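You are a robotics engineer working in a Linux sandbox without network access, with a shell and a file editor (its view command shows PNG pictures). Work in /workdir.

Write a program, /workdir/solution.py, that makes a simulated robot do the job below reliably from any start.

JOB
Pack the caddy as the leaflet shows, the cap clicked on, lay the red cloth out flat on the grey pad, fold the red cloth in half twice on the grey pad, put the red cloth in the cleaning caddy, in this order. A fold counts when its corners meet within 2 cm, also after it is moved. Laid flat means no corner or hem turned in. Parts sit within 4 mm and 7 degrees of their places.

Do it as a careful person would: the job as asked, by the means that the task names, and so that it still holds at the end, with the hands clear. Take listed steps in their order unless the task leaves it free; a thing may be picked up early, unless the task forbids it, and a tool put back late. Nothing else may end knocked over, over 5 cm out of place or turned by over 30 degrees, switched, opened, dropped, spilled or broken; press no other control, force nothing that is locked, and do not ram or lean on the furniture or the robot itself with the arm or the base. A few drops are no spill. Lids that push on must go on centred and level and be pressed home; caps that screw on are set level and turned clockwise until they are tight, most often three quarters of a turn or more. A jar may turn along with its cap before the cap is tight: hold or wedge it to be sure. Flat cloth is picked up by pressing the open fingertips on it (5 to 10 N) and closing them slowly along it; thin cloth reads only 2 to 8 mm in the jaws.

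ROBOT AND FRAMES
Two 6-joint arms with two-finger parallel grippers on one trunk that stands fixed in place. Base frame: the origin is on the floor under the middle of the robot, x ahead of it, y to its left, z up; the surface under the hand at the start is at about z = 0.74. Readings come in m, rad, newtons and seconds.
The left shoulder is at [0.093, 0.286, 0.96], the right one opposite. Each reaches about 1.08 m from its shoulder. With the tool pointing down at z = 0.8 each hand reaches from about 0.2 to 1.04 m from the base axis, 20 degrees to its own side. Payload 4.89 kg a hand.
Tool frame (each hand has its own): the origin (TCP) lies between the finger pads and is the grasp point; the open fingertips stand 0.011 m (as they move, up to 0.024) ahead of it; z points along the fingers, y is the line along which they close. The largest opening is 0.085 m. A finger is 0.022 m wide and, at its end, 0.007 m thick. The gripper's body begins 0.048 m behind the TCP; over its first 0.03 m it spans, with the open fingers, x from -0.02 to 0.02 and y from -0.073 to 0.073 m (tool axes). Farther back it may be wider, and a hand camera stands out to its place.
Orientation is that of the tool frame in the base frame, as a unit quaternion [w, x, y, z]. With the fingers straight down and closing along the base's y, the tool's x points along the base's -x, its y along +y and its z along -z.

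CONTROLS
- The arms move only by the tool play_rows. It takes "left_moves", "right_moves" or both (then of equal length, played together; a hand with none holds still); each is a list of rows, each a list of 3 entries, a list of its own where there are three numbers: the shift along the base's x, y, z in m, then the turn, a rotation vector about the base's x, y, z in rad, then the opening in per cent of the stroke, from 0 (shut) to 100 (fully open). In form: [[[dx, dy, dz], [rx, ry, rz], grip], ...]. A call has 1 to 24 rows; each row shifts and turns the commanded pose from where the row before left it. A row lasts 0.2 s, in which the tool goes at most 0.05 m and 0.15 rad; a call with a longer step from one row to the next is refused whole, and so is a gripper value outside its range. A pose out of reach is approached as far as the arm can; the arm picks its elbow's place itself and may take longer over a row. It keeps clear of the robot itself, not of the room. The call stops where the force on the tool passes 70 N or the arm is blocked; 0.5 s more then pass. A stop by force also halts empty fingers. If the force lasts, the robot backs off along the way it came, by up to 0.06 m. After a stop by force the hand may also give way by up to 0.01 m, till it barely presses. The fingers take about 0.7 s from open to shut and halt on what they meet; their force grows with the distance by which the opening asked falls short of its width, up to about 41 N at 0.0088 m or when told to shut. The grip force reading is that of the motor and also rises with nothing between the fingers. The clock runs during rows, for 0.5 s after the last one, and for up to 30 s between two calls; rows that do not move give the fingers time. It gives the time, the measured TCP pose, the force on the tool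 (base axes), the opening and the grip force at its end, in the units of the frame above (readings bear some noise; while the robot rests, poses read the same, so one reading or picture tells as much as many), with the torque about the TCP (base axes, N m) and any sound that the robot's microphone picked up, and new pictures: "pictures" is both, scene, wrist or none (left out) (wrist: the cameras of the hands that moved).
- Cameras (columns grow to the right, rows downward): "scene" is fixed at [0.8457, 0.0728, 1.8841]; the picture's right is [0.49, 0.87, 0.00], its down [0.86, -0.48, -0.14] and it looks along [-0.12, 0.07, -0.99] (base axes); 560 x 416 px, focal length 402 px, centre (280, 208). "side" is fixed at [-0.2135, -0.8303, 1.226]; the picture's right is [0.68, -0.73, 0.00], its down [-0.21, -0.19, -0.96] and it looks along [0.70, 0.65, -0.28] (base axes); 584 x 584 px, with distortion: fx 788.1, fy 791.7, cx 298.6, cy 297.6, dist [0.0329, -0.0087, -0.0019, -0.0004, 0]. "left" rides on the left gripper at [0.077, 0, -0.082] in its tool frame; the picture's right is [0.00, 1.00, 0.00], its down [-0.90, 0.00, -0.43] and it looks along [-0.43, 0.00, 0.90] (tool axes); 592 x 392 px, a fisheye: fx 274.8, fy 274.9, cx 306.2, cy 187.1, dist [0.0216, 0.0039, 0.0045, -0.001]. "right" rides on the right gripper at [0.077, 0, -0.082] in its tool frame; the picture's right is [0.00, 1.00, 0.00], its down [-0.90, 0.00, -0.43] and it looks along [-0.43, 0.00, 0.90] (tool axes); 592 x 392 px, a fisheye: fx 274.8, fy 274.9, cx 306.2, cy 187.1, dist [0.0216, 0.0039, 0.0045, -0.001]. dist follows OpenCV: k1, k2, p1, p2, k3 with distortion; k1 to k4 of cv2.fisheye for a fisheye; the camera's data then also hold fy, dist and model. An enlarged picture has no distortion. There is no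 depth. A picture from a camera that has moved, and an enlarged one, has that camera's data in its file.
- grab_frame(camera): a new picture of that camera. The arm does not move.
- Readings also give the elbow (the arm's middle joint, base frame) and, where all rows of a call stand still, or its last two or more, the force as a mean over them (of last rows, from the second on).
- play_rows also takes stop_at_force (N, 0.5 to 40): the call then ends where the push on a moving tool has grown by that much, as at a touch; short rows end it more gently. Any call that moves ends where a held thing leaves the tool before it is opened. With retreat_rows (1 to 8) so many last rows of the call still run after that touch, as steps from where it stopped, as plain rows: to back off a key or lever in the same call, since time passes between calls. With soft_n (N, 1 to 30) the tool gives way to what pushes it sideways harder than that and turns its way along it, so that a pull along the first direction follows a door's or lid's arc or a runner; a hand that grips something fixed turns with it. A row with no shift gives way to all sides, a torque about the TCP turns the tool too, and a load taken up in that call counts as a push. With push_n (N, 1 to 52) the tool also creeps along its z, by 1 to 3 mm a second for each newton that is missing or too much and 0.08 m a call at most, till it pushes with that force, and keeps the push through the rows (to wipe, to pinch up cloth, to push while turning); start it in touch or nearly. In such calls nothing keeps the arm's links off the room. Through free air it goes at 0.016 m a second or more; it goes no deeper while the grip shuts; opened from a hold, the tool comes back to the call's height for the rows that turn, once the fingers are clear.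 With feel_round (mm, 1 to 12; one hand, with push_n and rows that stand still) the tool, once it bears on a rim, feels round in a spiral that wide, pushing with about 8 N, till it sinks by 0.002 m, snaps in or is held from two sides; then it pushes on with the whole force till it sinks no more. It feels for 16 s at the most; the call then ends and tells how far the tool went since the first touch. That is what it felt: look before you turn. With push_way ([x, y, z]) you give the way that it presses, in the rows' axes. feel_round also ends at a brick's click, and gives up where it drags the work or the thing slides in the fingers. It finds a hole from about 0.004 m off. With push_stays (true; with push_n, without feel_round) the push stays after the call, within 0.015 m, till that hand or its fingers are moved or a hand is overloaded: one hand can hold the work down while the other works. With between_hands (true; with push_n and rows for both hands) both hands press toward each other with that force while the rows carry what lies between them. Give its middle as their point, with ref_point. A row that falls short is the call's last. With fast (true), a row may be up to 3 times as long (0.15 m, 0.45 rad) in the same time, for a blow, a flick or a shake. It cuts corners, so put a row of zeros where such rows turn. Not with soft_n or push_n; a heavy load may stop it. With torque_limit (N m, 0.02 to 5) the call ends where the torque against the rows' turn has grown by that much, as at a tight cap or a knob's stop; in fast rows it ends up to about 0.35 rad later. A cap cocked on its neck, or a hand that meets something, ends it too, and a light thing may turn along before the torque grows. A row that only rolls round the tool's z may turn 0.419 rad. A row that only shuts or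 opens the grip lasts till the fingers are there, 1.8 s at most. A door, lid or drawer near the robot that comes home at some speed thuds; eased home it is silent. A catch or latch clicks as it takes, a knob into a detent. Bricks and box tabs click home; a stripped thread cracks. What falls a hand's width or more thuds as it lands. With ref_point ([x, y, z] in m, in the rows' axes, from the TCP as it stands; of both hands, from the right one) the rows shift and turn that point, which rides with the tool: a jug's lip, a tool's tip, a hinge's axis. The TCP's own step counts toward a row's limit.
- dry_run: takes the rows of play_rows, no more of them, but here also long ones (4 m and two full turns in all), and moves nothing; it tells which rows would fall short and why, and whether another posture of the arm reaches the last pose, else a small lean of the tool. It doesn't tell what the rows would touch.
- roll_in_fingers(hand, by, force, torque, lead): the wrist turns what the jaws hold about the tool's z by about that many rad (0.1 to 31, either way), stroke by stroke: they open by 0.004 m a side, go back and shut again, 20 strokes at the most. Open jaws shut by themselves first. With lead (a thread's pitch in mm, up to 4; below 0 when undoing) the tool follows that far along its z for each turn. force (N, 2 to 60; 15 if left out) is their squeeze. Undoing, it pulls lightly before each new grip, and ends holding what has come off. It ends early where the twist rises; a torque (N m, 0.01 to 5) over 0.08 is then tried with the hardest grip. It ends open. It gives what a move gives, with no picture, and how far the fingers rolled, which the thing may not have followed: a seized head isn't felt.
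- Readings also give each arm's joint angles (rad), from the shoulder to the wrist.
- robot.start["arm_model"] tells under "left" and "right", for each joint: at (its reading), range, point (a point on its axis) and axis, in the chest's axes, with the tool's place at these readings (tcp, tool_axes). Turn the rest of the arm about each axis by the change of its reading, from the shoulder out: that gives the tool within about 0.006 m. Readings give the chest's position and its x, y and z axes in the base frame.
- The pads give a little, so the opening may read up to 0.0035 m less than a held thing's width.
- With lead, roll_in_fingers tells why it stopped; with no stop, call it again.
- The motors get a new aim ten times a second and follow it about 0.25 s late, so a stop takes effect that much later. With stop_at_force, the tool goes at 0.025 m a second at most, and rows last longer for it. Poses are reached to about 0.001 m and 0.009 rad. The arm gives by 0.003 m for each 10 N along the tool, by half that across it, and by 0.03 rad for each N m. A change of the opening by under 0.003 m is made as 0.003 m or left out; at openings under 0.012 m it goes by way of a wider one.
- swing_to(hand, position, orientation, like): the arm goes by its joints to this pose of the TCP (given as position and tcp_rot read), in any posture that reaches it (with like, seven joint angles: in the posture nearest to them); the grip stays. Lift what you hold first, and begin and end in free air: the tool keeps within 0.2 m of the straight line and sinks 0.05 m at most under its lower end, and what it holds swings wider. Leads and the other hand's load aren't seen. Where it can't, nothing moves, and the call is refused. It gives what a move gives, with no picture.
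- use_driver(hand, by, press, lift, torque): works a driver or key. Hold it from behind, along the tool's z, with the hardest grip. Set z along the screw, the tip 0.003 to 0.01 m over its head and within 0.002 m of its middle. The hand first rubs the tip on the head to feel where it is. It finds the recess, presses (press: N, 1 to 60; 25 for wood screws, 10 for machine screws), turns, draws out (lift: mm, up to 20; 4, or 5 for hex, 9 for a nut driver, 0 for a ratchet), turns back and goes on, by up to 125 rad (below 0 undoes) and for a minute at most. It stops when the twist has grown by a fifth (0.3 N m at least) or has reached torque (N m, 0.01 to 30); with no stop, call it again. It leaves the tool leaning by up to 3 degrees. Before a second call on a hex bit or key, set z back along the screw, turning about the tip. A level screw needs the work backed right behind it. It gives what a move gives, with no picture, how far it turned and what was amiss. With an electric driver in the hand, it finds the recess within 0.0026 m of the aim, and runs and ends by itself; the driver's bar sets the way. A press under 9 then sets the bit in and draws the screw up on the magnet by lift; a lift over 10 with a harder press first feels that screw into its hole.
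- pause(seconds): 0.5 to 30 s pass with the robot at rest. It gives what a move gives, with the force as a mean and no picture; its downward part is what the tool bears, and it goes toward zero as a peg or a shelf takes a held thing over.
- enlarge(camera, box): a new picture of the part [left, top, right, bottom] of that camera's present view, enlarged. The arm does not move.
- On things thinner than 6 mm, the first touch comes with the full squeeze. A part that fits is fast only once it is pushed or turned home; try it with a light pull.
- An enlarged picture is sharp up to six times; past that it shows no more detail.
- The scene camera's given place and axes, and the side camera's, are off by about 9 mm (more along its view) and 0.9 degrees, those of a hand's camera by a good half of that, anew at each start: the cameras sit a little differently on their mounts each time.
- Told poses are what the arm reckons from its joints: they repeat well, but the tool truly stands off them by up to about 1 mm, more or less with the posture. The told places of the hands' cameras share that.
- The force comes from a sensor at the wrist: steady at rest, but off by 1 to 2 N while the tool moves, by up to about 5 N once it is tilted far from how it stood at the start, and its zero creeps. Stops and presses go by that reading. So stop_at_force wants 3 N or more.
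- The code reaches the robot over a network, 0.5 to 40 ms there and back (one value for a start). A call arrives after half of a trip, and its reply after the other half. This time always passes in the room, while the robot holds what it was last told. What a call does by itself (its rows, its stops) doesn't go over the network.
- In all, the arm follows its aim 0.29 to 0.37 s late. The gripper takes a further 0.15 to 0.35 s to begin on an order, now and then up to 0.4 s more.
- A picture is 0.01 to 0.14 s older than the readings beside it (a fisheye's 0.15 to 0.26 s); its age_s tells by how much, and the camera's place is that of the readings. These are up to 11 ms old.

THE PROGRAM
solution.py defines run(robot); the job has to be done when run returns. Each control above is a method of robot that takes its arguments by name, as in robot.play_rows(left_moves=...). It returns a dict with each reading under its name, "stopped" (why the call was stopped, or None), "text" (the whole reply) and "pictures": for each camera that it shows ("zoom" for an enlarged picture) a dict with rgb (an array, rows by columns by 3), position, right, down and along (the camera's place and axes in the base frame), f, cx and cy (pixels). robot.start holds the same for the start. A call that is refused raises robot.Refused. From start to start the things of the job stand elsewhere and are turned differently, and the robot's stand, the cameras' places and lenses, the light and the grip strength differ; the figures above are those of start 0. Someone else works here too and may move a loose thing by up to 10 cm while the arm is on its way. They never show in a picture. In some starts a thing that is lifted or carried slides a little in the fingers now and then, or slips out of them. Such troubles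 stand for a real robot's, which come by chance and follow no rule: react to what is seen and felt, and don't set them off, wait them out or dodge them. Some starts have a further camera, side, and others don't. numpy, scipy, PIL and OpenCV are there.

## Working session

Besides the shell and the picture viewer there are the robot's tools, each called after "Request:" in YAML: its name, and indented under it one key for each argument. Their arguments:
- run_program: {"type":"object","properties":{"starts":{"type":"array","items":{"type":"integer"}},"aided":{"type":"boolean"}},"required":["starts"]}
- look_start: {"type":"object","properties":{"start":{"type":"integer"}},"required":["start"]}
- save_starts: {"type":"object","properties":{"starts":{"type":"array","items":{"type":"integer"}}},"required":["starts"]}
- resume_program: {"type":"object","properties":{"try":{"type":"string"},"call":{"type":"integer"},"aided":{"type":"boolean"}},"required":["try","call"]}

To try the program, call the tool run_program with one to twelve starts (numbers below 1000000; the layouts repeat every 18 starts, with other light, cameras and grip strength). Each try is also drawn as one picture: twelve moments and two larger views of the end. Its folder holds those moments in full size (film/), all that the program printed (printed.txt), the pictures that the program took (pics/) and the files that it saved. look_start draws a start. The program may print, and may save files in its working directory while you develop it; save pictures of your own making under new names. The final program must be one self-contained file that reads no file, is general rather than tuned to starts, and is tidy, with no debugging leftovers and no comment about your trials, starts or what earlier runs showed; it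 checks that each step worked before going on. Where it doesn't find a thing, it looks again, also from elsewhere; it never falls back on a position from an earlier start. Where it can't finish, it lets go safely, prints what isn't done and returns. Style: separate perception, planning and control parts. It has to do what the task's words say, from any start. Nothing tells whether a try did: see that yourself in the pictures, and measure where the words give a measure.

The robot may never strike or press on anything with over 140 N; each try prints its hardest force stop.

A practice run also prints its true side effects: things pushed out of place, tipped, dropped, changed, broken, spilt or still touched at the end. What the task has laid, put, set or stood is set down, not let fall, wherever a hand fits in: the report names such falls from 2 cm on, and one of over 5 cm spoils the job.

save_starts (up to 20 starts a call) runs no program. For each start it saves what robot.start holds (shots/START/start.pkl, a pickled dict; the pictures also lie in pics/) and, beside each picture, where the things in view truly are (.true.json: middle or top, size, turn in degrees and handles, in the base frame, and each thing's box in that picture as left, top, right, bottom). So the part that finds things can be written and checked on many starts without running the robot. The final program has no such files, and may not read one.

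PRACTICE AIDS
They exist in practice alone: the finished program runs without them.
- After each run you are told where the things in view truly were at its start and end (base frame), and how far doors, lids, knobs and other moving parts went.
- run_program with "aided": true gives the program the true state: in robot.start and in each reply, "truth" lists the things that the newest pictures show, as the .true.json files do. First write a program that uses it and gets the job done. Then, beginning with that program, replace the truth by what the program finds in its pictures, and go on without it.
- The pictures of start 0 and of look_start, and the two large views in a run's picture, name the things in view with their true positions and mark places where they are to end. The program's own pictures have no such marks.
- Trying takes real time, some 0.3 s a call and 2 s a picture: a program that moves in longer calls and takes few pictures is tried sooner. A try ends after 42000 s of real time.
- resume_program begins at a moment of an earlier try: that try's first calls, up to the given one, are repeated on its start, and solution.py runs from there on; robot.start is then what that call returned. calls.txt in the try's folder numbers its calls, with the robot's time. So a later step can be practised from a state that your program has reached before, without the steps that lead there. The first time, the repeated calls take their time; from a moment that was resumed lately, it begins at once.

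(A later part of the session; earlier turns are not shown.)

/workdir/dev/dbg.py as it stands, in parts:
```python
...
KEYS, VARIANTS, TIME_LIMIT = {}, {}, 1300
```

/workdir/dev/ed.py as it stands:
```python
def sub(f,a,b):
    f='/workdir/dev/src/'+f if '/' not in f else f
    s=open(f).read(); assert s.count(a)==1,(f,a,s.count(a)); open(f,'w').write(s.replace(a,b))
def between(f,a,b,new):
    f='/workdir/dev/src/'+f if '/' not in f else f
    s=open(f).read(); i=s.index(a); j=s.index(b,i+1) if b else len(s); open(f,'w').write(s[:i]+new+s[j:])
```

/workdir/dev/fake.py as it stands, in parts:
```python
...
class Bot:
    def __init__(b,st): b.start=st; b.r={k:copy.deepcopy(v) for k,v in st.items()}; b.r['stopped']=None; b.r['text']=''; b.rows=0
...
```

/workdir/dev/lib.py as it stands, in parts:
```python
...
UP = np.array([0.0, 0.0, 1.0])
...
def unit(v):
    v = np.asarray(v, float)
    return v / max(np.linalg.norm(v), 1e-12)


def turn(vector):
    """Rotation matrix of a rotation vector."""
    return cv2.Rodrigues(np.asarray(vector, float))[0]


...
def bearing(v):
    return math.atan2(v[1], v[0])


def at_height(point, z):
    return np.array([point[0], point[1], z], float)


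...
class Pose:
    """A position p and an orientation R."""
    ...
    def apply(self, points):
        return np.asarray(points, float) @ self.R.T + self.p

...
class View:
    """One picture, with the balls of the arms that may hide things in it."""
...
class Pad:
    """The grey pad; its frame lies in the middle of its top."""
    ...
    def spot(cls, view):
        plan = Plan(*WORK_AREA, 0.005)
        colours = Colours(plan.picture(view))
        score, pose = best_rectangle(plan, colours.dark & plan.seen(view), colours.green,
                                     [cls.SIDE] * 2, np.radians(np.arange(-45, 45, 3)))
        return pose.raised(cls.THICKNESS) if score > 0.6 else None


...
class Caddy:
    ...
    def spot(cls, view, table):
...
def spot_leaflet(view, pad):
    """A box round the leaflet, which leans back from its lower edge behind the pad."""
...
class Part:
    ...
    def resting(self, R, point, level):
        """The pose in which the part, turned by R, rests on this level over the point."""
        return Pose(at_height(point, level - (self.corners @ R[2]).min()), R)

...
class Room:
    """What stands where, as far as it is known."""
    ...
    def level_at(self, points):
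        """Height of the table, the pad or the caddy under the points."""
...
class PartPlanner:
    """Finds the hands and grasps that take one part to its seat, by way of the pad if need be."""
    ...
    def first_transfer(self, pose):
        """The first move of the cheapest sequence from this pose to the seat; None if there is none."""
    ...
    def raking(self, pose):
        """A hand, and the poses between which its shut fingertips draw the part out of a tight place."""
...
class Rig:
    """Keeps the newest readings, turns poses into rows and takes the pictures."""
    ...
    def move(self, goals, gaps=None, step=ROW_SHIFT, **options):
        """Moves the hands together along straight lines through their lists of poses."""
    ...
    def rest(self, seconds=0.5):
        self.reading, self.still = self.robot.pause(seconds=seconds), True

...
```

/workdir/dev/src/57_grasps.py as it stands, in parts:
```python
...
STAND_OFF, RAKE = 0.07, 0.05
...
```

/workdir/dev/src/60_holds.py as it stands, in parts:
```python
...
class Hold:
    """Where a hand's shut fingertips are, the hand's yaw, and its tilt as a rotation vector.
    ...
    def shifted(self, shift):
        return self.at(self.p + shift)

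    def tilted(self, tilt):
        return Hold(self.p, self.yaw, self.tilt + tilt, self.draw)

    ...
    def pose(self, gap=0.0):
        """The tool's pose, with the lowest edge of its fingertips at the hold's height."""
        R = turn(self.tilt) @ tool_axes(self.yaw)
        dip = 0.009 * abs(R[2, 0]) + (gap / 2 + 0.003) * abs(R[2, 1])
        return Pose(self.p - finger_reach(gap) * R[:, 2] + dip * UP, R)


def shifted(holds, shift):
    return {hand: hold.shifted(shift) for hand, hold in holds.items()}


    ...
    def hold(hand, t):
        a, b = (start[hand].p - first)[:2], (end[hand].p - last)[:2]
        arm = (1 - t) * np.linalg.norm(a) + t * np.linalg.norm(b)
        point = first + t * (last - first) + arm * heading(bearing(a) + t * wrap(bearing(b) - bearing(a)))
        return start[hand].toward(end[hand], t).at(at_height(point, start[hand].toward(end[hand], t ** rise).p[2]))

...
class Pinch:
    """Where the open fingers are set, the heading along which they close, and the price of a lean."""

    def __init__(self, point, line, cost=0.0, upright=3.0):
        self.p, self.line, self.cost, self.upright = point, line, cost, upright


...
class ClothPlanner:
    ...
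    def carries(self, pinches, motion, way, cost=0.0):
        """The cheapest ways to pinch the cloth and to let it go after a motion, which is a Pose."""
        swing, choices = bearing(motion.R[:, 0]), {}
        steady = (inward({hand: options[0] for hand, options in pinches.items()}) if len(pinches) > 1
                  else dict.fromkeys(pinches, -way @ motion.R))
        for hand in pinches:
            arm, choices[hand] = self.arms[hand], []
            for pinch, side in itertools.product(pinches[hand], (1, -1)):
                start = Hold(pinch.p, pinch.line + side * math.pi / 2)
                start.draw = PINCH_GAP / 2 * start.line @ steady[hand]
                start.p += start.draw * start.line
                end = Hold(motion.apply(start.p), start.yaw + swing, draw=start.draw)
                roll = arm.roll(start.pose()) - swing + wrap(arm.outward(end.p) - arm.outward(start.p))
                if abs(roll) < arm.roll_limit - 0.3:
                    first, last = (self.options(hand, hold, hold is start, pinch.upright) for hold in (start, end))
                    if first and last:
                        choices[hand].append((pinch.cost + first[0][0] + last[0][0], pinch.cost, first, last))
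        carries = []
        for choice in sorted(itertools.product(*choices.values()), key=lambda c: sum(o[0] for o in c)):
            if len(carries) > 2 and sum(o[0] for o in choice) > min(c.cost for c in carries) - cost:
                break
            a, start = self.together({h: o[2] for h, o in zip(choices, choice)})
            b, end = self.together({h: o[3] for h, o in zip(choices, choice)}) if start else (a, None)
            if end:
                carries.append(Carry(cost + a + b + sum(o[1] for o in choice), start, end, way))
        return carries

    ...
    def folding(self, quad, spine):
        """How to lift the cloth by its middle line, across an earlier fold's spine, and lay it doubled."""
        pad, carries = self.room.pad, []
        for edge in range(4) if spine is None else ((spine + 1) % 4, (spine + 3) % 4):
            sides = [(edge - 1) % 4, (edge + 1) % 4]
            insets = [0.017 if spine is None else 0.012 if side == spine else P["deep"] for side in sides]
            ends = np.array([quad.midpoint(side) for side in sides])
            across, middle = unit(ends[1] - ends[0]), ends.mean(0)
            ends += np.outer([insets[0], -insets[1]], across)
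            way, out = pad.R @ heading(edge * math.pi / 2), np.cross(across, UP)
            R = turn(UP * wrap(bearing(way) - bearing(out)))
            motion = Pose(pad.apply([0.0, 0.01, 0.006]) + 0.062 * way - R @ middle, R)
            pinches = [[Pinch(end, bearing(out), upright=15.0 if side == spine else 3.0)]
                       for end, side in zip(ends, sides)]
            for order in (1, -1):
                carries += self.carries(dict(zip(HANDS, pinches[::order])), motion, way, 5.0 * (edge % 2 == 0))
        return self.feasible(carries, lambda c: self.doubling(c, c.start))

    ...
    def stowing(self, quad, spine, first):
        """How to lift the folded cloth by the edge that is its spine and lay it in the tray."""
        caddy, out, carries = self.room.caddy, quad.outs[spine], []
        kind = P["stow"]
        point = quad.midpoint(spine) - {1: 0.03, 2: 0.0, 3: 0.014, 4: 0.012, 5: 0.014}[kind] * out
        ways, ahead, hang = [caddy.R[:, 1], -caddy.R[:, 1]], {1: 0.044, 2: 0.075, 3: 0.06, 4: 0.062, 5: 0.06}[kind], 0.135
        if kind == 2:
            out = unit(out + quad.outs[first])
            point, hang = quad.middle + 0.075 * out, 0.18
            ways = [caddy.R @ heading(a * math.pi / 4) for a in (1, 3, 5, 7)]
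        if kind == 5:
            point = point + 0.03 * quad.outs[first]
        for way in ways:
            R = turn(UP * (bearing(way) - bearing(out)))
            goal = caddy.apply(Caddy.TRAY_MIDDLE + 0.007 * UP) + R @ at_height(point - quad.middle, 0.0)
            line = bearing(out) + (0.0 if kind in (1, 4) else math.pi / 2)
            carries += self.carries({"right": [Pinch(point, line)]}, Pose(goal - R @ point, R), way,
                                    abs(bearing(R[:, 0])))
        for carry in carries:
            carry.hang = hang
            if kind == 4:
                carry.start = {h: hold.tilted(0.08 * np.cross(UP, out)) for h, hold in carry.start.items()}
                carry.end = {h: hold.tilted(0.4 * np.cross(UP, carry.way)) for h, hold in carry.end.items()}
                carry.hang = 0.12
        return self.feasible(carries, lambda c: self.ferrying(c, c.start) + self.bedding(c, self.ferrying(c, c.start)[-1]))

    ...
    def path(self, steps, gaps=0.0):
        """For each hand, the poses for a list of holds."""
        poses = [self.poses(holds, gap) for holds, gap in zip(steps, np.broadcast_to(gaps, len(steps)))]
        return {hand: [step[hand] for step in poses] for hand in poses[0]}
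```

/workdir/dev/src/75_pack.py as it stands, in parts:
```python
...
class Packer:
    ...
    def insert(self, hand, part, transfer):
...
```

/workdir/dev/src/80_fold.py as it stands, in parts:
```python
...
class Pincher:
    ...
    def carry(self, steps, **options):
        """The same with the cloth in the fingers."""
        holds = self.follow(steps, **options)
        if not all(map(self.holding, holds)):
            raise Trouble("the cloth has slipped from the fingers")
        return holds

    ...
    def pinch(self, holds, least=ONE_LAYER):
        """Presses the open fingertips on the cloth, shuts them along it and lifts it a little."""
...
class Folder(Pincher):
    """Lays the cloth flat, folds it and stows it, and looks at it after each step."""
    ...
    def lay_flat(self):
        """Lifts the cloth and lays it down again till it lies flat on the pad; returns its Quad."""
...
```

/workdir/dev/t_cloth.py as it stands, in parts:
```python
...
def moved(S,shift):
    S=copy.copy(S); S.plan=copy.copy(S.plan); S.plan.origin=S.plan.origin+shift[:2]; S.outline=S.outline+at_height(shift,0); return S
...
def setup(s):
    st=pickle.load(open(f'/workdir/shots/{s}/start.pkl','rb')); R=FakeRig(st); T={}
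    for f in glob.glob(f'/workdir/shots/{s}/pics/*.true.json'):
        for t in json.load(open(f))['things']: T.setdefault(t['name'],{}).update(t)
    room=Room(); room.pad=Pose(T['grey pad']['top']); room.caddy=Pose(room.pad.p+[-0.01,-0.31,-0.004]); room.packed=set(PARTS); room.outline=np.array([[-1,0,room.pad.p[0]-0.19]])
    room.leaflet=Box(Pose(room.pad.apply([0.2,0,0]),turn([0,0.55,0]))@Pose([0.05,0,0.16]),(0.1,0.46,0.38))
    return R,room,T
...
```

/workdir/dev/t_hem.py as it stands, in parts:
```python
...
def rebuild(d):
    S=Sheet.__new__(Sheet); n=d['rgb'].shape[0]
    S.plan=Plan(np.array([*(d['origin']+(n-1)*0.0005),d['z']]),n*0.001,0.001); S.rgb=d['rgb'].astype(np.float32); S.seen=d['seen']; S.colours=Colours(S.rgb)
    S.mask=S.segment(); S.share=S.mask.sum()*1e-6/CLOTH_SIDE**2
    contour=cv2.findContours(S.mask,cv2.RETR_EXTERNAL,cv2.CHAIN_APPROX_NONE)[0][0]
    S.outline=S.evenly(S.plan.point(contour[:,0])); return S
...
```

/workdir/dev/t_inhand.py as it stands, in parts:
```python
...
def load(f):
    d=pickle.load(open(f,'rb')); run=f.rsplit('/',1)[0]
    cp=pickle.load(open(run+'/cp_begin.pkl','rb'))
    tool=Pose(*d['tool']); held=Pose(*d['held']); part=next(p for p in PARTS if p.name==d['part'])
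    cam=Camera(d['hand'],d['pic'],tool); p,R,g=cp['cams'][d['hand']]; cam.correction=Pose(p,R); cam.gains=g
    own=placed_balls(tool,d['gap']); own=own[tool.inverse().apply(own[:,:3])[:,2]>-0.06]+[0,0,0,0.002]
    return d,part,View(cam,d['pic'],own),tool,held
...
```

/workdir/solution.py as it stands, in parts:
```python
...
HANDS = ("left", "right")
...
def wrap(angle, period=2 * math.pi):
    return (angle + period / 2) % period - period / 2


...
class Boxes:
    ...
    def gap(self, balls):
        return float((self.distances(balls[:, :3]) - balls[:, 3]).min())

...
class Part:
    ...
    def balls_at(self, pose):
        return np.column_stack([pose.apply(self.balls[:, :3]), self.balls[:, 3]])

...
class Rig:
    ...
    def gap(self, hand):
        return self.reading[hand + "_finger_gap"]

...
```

```bash
cd /workdir/dev; cat > /tmp/p.py <<'EOF'
from ed import *
H='60_holds.py'
sub(H,'''    def __init__(self, point, line, cost=0.0, upright=3.0):
        self.p, self.line, self.cost, self.upright = point, line, cost, upright
''','''    def __init__(self, point, line, cost=0.0, upright=3.0, tilt=(0.0, 0.0, 0.0)):
        self.p, self.line, self.cost, self.upright, self.tilt = point, line, cost, upright, tilt
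''')
sub(H,'start = Hold(pinch.p, pinch.line + side * math.pi / 2)','start = Hold(pinch.p, pinch.line + side * math.pi / 2, pinch.tilt)')
sub(H,'''                carry.start = {h: hold.tilted(0.08 * np.cross(UP, out)) for h, hold in carry.start.items()}
                carry.end = {h: hold.tilted(0.4 *''','''                carry.end = {h: hold.tilted(0.25 *''')
sub(H,'''[Pinch(point, line)]}''','''[Pinch(point, line, tilt=0.08 * (kind == 4) * np.cross(UP, out))]}''')
sub(H,'''R @ at_height(point - quad.middle, 0.0)
''','''R @ at_height(point - quad.middle, 0.0) - 0.012 * (kind == 4) * way
''')
sub(H,'5.0 * (edge % 2 == 0))','(5.5, 0.0, 5.0, 0.0)[edge])')
EOF
PYTHONPATH=. python3 /tmp/p.py; python3 build.py dbg.py; python3 fake.py 0 5 11 1 | cut -c1-400
cat > t_rake.py <<'EOF'
import sys; sys.path.insert(0,'/workdir/dev'); sys.argv=['x']
exec(open('/workdir/dev/fake.py').read().split('for n in map')[0])
import time
for n in (12,5,11):
  R,room,T=t_cloth.setup(n); st=pickle.load(open(f'/workdir/shots/{n}/start.pkl','rb'))
  r2=s.Room(); r2.pad=s.Pose(room.pad.p); r2.caddy=s.Pose(room.caddy.p); bot=Bot(st); rig=s.Rig(bot,r2)
  scene=s.View(rig.cameras['scene'],st['pictures']['scene'],np.zeros((0,4))); r2.leaflet=s.spot_leaflet(scene,s.Pad.spot(scene) or r2.pad); lf=r2.leaflet; foot=lf.pose.apply([-0.05,0,-0.16]); print(n,'pad',r2.pad.p,'foot',foot,lf.half,s.bearing(lf.pose.R[:,0]))
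  al=s.unit(s.at_height(lf.pose.R[:,0],0))
  for part in s.PARTS:
    pl=s.PartPlanner(part,rig.arms,r2); rest=next(r for r in part.rests if abs(r[2,2])<0.5); out=[]
    for tag,p,yaw in [('leaf',foot-al*0.014+np.cross(s.UP,al)*y,s.bearing(al)+np.pi/2) for y in (-0.1,0.1)]+[('caddy',r2.caddy.apply([0.1,0.112+part.size[0]/2+0.002,0]),0),('caddy2',r2.caddy.apply([0.14+part.size[0]/2+0.002,0,0]),np.pi/2)]:
      a=rest[:,2]; pose=part.resting(s.turn(s.UP*(yaw-s.bearing(a)))@rest,p,r2.level_at(p)); res=[]
      for k in range(3):
        r2.loose={part:pose}; t=time.time()
        if pl.first_transfer(pose): res.append('ok'); break
        try: h,tool,way=pl.raking(pose); res.append('%s %s lean %.1f'%(h[0],way[:2].round(1),np.arccos(-tool.R[2,2]))); pose=pose.shifted(0.045*way)
        except s.Trouble: res.append('STUCK'); break
      out.append((tag,res))
    print(' ',part.name,out)
EOF
time python3 t_rake.py
```

```text
2931 lines
0 ['f1 44', 'f2 x 41', 'f2 x 42', 'stow2/[1, 0] 28', 'stow2/[3, 2] 27', 'stow2/[1, 2] 28', 'stow2/[3, 0] 27', 'stow4/[1, 0] 28', 'stow4/[3, 2] 27', 'stow4/[1, 2] 27', 'stow4/[3, 0] 28', 'stow5/[1, 0] 28', 'stow5/[3, 2] 28', 'stow5/[1, 2] 28', 'stow5/[3, 0] 28']
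5 ['f1 45', 'f2 x 42', 'f2 x 42', 'stow2/[1, 0] 28', 'stow2/[3, 2] 26', 'stow2/[1, 2] 27', 'stow2/[3, 0] 27', 'stow4/[1, 0] 27', 'stow4/[3, 2] 27', 'stow4/[1, 2] 27', 'stow4/[3, 0] 27', 'stow5/[1, 0] 28', 'stow5/[3, 2] 27', 'stow5/[1, 2] 28', 'stow5/[3, 0] 28']
11 ['f1 44', 'f2 x 42', 'f2 x 41', 'stow2/[1, 0] 28', 'stow2/[3, 2] 27', 'stow2/[1, 2] 28', 'stow2/[3, 0] 28', 'stow4/[1, 0] 28', 'stow4/[3, 2] 28', 'stow4/[1, 2] 28', 'stow4/[3, 0] 28', 'stow5/[1, 0] 31', 'stow5/[3, 2] 28', 'stow5/[1, 2] 28', 'stow5/[3, 0] 28']
1 ['f1 39', 'f2 x 42', 'f2 x 42', 'stow2/[1, 0] 27', 'stow2/[3, 2] 26', 'stow2/[1, 2] 26', 'stow2/[3, 0] 27', 'stow4/[1, 0] 27', 'stow4/[3, 2] 27', 'stow4/[1, 2] 27', 'stow4/[3, 0] 27', 'stow5/[1, 0] 28', 'stow5/[3, 2] 27', 'stow5/[1, 2] 27', 'stow5/[3, 0] 28']
12 pad [ 0.78  -0.035  0.744] foot [ 1.0382 -0.0314  0.74  ] [0.05   0.2021 0.19  ] -0.03490658503988659
  mister bottle [('leaf', ['r [-1.   0.1] lean 0.5', 'r [-1.   0.2] lean 0.3', 'ok']), ('leaf', ['l [-1.  -0.1] lean 0.6', 'l [-1.   0.1] lean 0.5', 'ok']), ('caddy', ['l [0. 1.] lean 0.9', 'ok']), ('caddy2', ['r [0.7 0.7] lean 0.0', 'ok'])]
  mister cap [('leaf', ['r [-1.   0.1] lean 0.5', 'ok']), ('leaf', ['l [-1.  -0.1] lean 0.6', 'l [-1.   0.1] lean 0.5', 'ok']), ('caddy', ['l [-0.7  0.8] lean 0.9', 'ok']), ('caddy2', ['r [0.5 0.8] lean 0.0', 'r [1.  0.1] lean 0.2', 'r [-0.6  0.8] lean 0.2'])]
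  felt eraser [('leaf', ['r [-0.9  0.4] lean 0.5', 'ok']), ('leaf', ['l [-0.9 -0.4] lean 0.6', 'l [-0.9 -0.4] lean 0.5', 'ok']), ('caddy', ['r [-0.4  0.9] lean 0.0', 'ok']), ('caddy2', ['r [0.7 0.7] lean 0.0', 'ok'])]
  dusting brush [('leaf', ['r [-0.9  0.4] lean 0.5', 'r [-0.9  0.4] lean 0.3', 'r [-0.9  0.4] lean 0.2']), ('leaf', ['l [-0.9 -0.4] lean 0.6', 'l [-0.9 -0.4] lean 0.5', 'l [-0.9 -0.4] lean 0.3']), ('caddy', ['r [-0.5  0.9] lean 0.0', 'ok']), ('caddy2', ['r [0.7 0.7] lean 0.0', 'ok'])]
5 pad [ 0.83  -0.085  0.744] foot [ 1.0491 -0.2014  0.74  ] [0.05   0.2198 0.19  ] 0.19198621771937624
  mister bottle [('leaf', ['r [-1.  -0.2] lean 0.5', 'r [-0.6  0.8] lean 0.3', 'r [0.3 0.9] lean 0.2']), ('leaf', ['r [-1.  -0.1] lean 0.5', 'r [-1.  -0.1] lean 0.3', 'ok']), ('caddy', ['r [-0.5  0.9] lean 0.0', 'ok']), ('caddy2', ['r [0.5 0.9] lean 0.2', 'r [-0.5  0.8] lean 0.3', 'STUCK'])]
  mister cap [('leaf', ['r [-1.  -0.2] lean 0.5', 'r [-0.6  0.8] lean 0.3', 'r [-0.6  0.8] lean 0.2']), ('leaf', ['r [-1.  -0.1] lean 0.5', 'r [-1.  -0.1] lean 0.3', 'ok']), ('caddy', ['STUCK']), ('caddy2', ['STUCK'])]
  felt eraser [('leaf', ['r [-0.7  0.7] lean 0.5', 'r [-0.5  0.9] lean 0.3', 'r [-0.8  0.7] lean 0.3']), ('leaf', ['r [-1.   0.1] lean 0.5', 'r [-1.   0.1] lean 0.3', 'ok']), ('caddy', ['r [-0.4  0.9] lean 0.0', 'ok']), ('caddy2', ['r [0.7 0.7] lean 0.2', 'r [-0.1  1. ] lean 0.2', 'r [-0.1  1. ] lean 0.3'])]
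  dusting brush [('leaf', ['r [-0.7  0.7] lean 0.5', 'r [-0.7  0.7] lean 0.3', 'r [-0.3  1. ] lean 0.2']), ('leaf', ['r [-1.   0.1] lean 0.5', 'r [-1.   0.1] lean 0.3', 'r [-1.   0.1] lean 0.2']), ('caddy', ['r [-0.5  0.9] lean 0.0', 'ok']), ('caddy2', ['r [0.5 0.9] lean 0.2', 'r [-0.1  1. ] lean 0.2', 'r [-0.1  1. ] lean 0.2'])]
11 pad [0.78  0.065 0.744] foot [1.0423 0.1168 0.74  ] [0.05   0.2063 0.19  ] -0.05235987755982989
  mister bottle [('leaf', ['l [-1.   0.2] lean 0.8', 'l [-1.   0.2] lean 0.5', 'ok']), ('leaf', ['l [-1. -0.] lean 0.5', 'l [-1.  -0.1] lean 0.3', 'ok']), ('caddy', ['l [0. 1.] lean 1.1', 'ok']), ('caddy2', ['r [0.5 0.9] lean 0.2', 'r [1.  0.1] lean 0.2', 'r [-1.   0.1] lean 0.3'])]
  mister cap [('leaf', ['l [-1.   0.2] lean 0.8', 'l [-1.   0.2] lean 0.5', 'ok']), ('leaf', ['l [-1. -0.] lean 0.5', 'l [-1.  -0.1] lean 0.3', 'ok']), ('caddy', ['l [-0.7  0.8] lean 0.9', 'ok']), ('caddy2', ['STUCK'])]
  felt eraser [('leaf', ['l [-1.   0.2] lean 0.6', 'l [-1.   0.2] lean 0.5', 'ok']), ('leaf', ['l [-0.9 -0.5] lean 0.5', 'l [-0.9 -0.5] lean 0.3', 'ok']), ('caddy', ['r [-0.4  0.9] lean 0.0', 'ok']), ('caddy2', ['r [0.7 0.7] lean 0.2', 'ok'])]
  dusting brush [('leaf', ['l [-1.   0.2] lean 0.6', 'l [-1.   0.2] lean 0.5', 'l [-1.   0.2] lean 0.3']), ('leaf', ['l [-0.9 -0.5] lean 0.5', 'l [-0.9 -0.5] lean 0.3', 'l [-0.9 -0.5] lean 0.2']), ('caddy', ['r [-0.5  0.9] lean 0.0', 'ok']), ('caddy2', ['r [0.7 0.7] lean 0.2', 'r [0.2 1. ] lean 0.2', 'r [-0.2  1. ] lean 0.2'])]
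real	1m42.118s
user	1m42.082s
sys	0m0.108s
```

```bash
cd /workdir/dev; python3 - <<'EOF'
from ed import *
between('57_grasps.py','''        ways = sorted(np.arange(-2.0''','''            point, arm = at_height''','''
        def awkward(way):
            free = hard.gap(part.balls_at(pose.shifted(RAKE * way)))
            return abs(wrap(bearing(way) - home)) + 2 * rolls * abs(way @ pose.R[:, 2]) - 40 * min(free, 0.025)

        ways = sorted(map(heading, home + np.arange(-2.0, 2.1, 0.25)), key=awkward)
        for way, lean, hand in itertools.product(ways[:8], np.arange(0.0, 1.1, 0.15), HANDS):
''')
EOF
cat > var.py <<'EOF'
"""var.py 'python dict of start -> variant' [limit]: writes v_.py"""
import sys,pickle,numpy as np
V=eval(sys.argv[1]); K={n:np.round(pickle.load(open(f'/workdir/shots/{n}/start.pkl','rb'))['pictures']['scene']['position'],4).tolist() for n in V}
open('/workdir/dev/v_.py','w').write('KEYS, VARIANTS, TIME_LIMIT = %r, %r, %s\n'%(K,V,sys.argv[2] if len(sys.argv)>2 else 1300))
EOF
python3 var.py '{n:dict(stow=(4,2,5)[i%3],deep=(0.03,0.038,0.045,0.038)[i%4]) for i,n in enumerate((0,1,2,4,6,7,11,12,14,15,16,17))}' 1150; cat v_.py; python3 build.py dbg.py v_.py; python3 t_rake.py 2>&1 | sed -n 2,5p | cut -c1-300; python3 - <<'EOF'
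import ast,builtins,sys
src=open('/workdir/solution.py').read(); t=ast.parse(src)
defined=set(dir(builtins))
for n in ast.walk(t):
    if isinstance(n,(ast.FunctionDef,ast.ClassDef)): defined.add(n.name)
    if isinstance(n,ast.Name) and not isinstance(n.ctx,ast.Load): defined.add(n.id)
    if isinstance(n,ast.arg): defined.add(n.arg)
    if isinstance(n,ast.alias): defined.add((n.asname or n.name).split('.')[0])
    if isinstance(n,ast.ExceptHandler) and n.name: defined.add(n.name)
print({n.id for n in ast.walk(t) if isinstance(n,ast.Name)}-defined)
EOF
```

```text
KEYS, VARIANTS, TIME_LIMIT = {0: [0.8457, 0.0728, 1.8841], 1: [0.4015, -0.2242, 2.1637], 2: [0.3837, -0.1481, 2.1554], 4: [0.3955, 0.2941, 2.1313], 6: [0.4045, 0.1153, 1.786], 7: [0.5496, -0.1147, 1.8321], 11: [0.5611, 0.0115, 1.8456], 12: [0.6068, 0.1309, 1.8341], 14: [0.6174, 0.3513, 1.7768], 15: [0.537, -0.2146, 1.8199], 16: [0.791, -0.1453, 1.8386], 17: [0.5529, 0.2182, 1.7775]}, {0: {'stow': 4, 'deep': 0.03}, 1: {'stow': 2, 'deep': 0.038}, 2: {'stow': 5, 'deep': 0.045}, 4: {'stow': 4, 'deep': 0.038}, 6: {'stow': 2, 'deep': 0.03}, 7: {'stow': 5, 'deep': 0.038}, 11: {'stow': 4, 'deep': 0.045}, 12: {'stow': 2, 'deep': 0.038}, 14: {'stow': 5, 'deep': 0.03}, 15: {'stow': 4, 'deep': 0.038}, 16: {'stow': 2, 'deep': 0.045}, 17: {'stow': 5, 'deep': 0.038}}, 1150
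2937 lines
  mister bottle [('leaf', ['r [-1.   0.1] lean 0.5', 'r [-1.   0.2] lean 0.3', 'ok']), ('leaf', ['l [-1.  -0.1] lean 0.6', 'l [-1.   0.1] lean 0.5', 'ok']), ('caddy', ['l [0. 1.] lean 0.9', 'ok']), ('caddy2', ['r [0.7 0.7] lean 0.0', 'ok'])]
  mister cap [('leaf', ['r [-1.   0.1] lean 0.5', 'ok']), ('leaf', ['l [-1.  -0.1] lean 0.6', 'l [-1.   0.1] lean 0.5', 'ok']), ('caddy', ['l [-0.7  0.8] lean 0.9', 'ok']), ('caddy2', ['r [0.5 0.8] lean 0.0', 'r [1.  0.1] lean 0.2', 'r [-1.   0.1] lean 0.3'])]
  felt eraser [('leaf', ['r [-0.9  0.4] lean 0.5', 'ok']), ('leaf', ['l [-0.9 -0.4] lean 0.6', 'l [-0.9 -0.4] lean 0.5', 'ok']), ('caddy', ['r [-0.4  0.9] lean 0.0', 'ok']), ('caddy2', ['r [0.5 0.8] lean 0.0', 'ok'])]
  dusting brush [('leaf', ['r [-0.9  0.4] lean 0.5', 'r [-0.9  0.4] lean 0.3', 'r [-0.9  0.4] lean 0.2']), ('leaf', ['l [-0.9 -0.4] lean 0.6', 'l [-0.9 -0.4] lean 0.5', 'l [-0.9 -0.4] lean 0.3']), ('caddy', ['r [-0.5  0.9] lean 0.0', 'ok']), ('caddy2', ['r [0.5 0.9] lean 0.0', 'r [-0.1  1. ] lean 0.
set()
```

```bash
cd /workdir/dev; cat > t_flat.py <<'EOF'
import sys; sys.path.insert(0,'/workdir/dev'); sys.argv=['x']
exec(open('/workdir/dev/fake.py').read().split('for n in map')[0])
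n=3
R,room,T=t_cloth.setup(n); r2=s.Room(); r2.pad=s.Pose(room.pad.p); r2.caddy=s.Pose(room.caddy.p); r2.packed=set(s.PARTS); r2.leaflet=room.leaflet; r2.outline=np.array([[-1,0,room.pad.p[0]-0.19]])
bot=Bot(pickle.load(open(f'/workdir/shots/{n}/start.pkl','rb'))); rig=s.Rig(bot,r2); rig.move(s.PARKING)
seq=iter(['027_start3/sheet01','027_start3/sheet03','027_start3/sheet06','027_start3/sheet07','027_start3/sheet06','027_start8/sheet07','027_start8/sheet07','027_start8/sheet08','027_start8/sheet09','027_start8/sheet11'])
class Sv:
    track_caddy=staticmethod(lambda b: np.zeros(3))
    @staticmethod
    def cloth():
        fn=next(seq); S=t_cloth.rebuild(pickle.load(open(f'/workdir/runs/{fn}.pkl','rb'))); S.__class__=s.Sheet
        if 'start8' in fn: S=t_cloth.moved(S,r2.pad.p-np.array(t_cloth.setup(8)[1].pad.p))
        return S
f=s.Folder(rig,r2,Sv); q=f.lay_flat(); print(q.lengths)
EOF
python3 t_flat.py; grep -v '^    t' /tmp/fk/log.txt | cut -c1-150
```

```text
[0.2939 0.2986 0.2972 0.2977]
SHEET 1  area 0.229 true 0 [] hems ['211/134', '126/95'] t2 real 0
  QUAD [[750, 80], [813, 267], [758, 405], [666, 183]] len [198. 149. 240. 133.] blunt [25. 15. 39. 24.] dents [25. 15. 34. 20.] bulge 5
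  PLAN cost 0.5 way [-1. -0. -0.]  l [0.733 0.233 0.742] yaw 4.20 lean 0.09 draw 13 -> [0.639 0.055 0.746] swing -0.13 lean 0.09 r [0.744 0.149 0.742]
  press left F 7.0 off -0 z 0.7485
  press right F 7.0 off -0 z 0.7501
  PINCHED ['l gap 4.0 gf 0', 'r gap 4.0 gf 0']
SHEET 2  area 0.666 true 0 [] hems ['247/232', '156/141', '163/127', '165/126', '67/58'] t46 real 2
  QUAD [[849, -94], [890, 116], [634, 127], [597, -147]] len [213. 256. 277. 258.] blunt [14.  9.  2. 44.] dents [16.  9. 26. 25.] bulge 14
  PLAN cost 0.0 way [-1. -0. -0.]  l [0.85  0.089 0.746] yaw -0.02 lean 0.09 draw 0 -> [0.557 0.087 0.746] swing 1.61 lean 0.00 r [0.665 0.097 0.746] 
  press left F 7.0 off -0 z 0.7525
  press right F 7.0 off -0 z 0.7525
  PINCHED ['l gap 4.0 gf 0', 'r gap 4.0 gf 0']
SHEET 3  area 0.671 true 0 [] hems ['248/236', '231/217', '215/169', '125/112'] t83 real 3
  QUAD [[822, -122], [828, 105], [597, 113], [599, -176]] len [227. 231. 289. 229.] blunt [1. 3. 1. 3.] dents [ 2.  2.  2. 10.] bulge 11
  press left F 4.0 off -0 z 0.7490
  press right F 4.0 off -0 z 0.7490
SHEET 4  area 0.985 true 0 [] hems ['296/283', '281/277', '295/276', '293/271'] t98 real 4
  QUAD [[926, -220], [931, 76], [635, 90], [630, -196]] len [296. 297. 286. 297.] blunt [6. 3. 4. 7.] dents [3. 3. 5. 6.] bulge 2
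  PLAN cost 0.0 way [-1. -0. -0.]  l [0.897 0.05  0.746] yaw 3.10 lean 0.09 draw 0 -> [0.557 0.085 0.746] swing 1.61 lean 0.00 r [0.666 0.059 0.746] y
  press left F 7.0 off -0 z 0.7525
  press right F 7.0 off -0 z 0.7525
  PINCHED ['l gap 4.0 gf 0', 'r gap 4.0 gf 0']
SHEET 5  area 0.671 true 0 [] hems ['248/236', '231/217', '215/169', '125/112'] t131 real 4
  QUAD [[822, -122], [828, 105], [597, 113], [599, -176]] len [227. 231. 289. 229.] blunt [1. 3. 1. 3.] dents [ 2.  2.  2. 10.] bulge 11
  press left F 4.0 off -0 z 0.7490
  press right F 4.0 off -0 z 0.7490
SHEET 6  area 1.010 true 0 [] hems ['300/288', '298/287', '296/276', '292/270'] t146 real 5
  QUAD [[928, -181], [925, 113], [626, 116], [630, -181]] len [294. 299. 297. 298.] blunt [2. 3. 4. 3.] dents [2. 4. 3. 2.] bulge 2
```

```bash
cd /workdir; ls; ls runs | tail -5; cat dev/v_.py; wc -l dev/src/*.py solution.py
```

```text
dev
pics
runs
shots
solution.py
start0
v
027_start4
027_start5
027_start8
028_start5
029_start5
KEYS, VARIANTS, TIME_LIMIT = {0: [0.8457, 0.0728, 1.8841], 1: [0.4015, -0.2242, 2.1637], 2: [0.3837, -0.1481, 2.1554], 4: [0.3955, 0.2941, 2.1313], 6: [0.4045, 0.1153, 1.786], 7: [0.5496, -0.1147, 1.8321], 11: [0.5611, 0.0115, 1.8456], 12: [0.6068, 0.1309, 1.8341], 14: [0.6174, 0.3513, 1.7768], 15: [0.537, -0.2146, 1.8199], 16: [0.791, -0.1453, 1.8386], 17: [0.5529, 0.2182, 1.7775]}, {0: {'stow': 4, 'deep': 0.03}, 1: {'stow': 2, 'deep': 0.038}, 2: {'stow': 5, 'deep': 0.045}, 4: {'stow': 4, 'deep': 0.038}, 6: {'stow': 2, 'deep': 0.03}, 7: {'stow': 5, 'deep': 0.038}, 11: {'stow': 4, 'deep': 0.045}, 12: {'stow': 2, 'deep': 0.038}, 14: {'stow': 5, 'deep': 0.03}, 15: {'stow': 4, 'deep': 0.038}, 16: {'stow': 2, 'deep': 0.045}, 17: {'stow': 5, 'deep': 0.038}}, 1150
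    26 dev/src/00_head.py
   110 dev/src/10_geom.py
   182 dev/src/20_camera.py
   137 dev/src/25_edges.py
   180 dev/src/30_fixtures.py
   256 dev/src/35_parts.py
   182 dev/src/40_cloth.py
   125 dev/src/50_kin.py
   127 dev/src/55_room.py
   172 dev/src/57_grasps.py
   359 dev/src/60_holds.py
   143 dev/src/70_ctl.py
   242 dev/src/72_survey.py
   206 dev/src/75_pack.py
   248 dev/src/80_fold.py
    66 dev/src/90_job.py
  2937 solution.py
  5698 total
```

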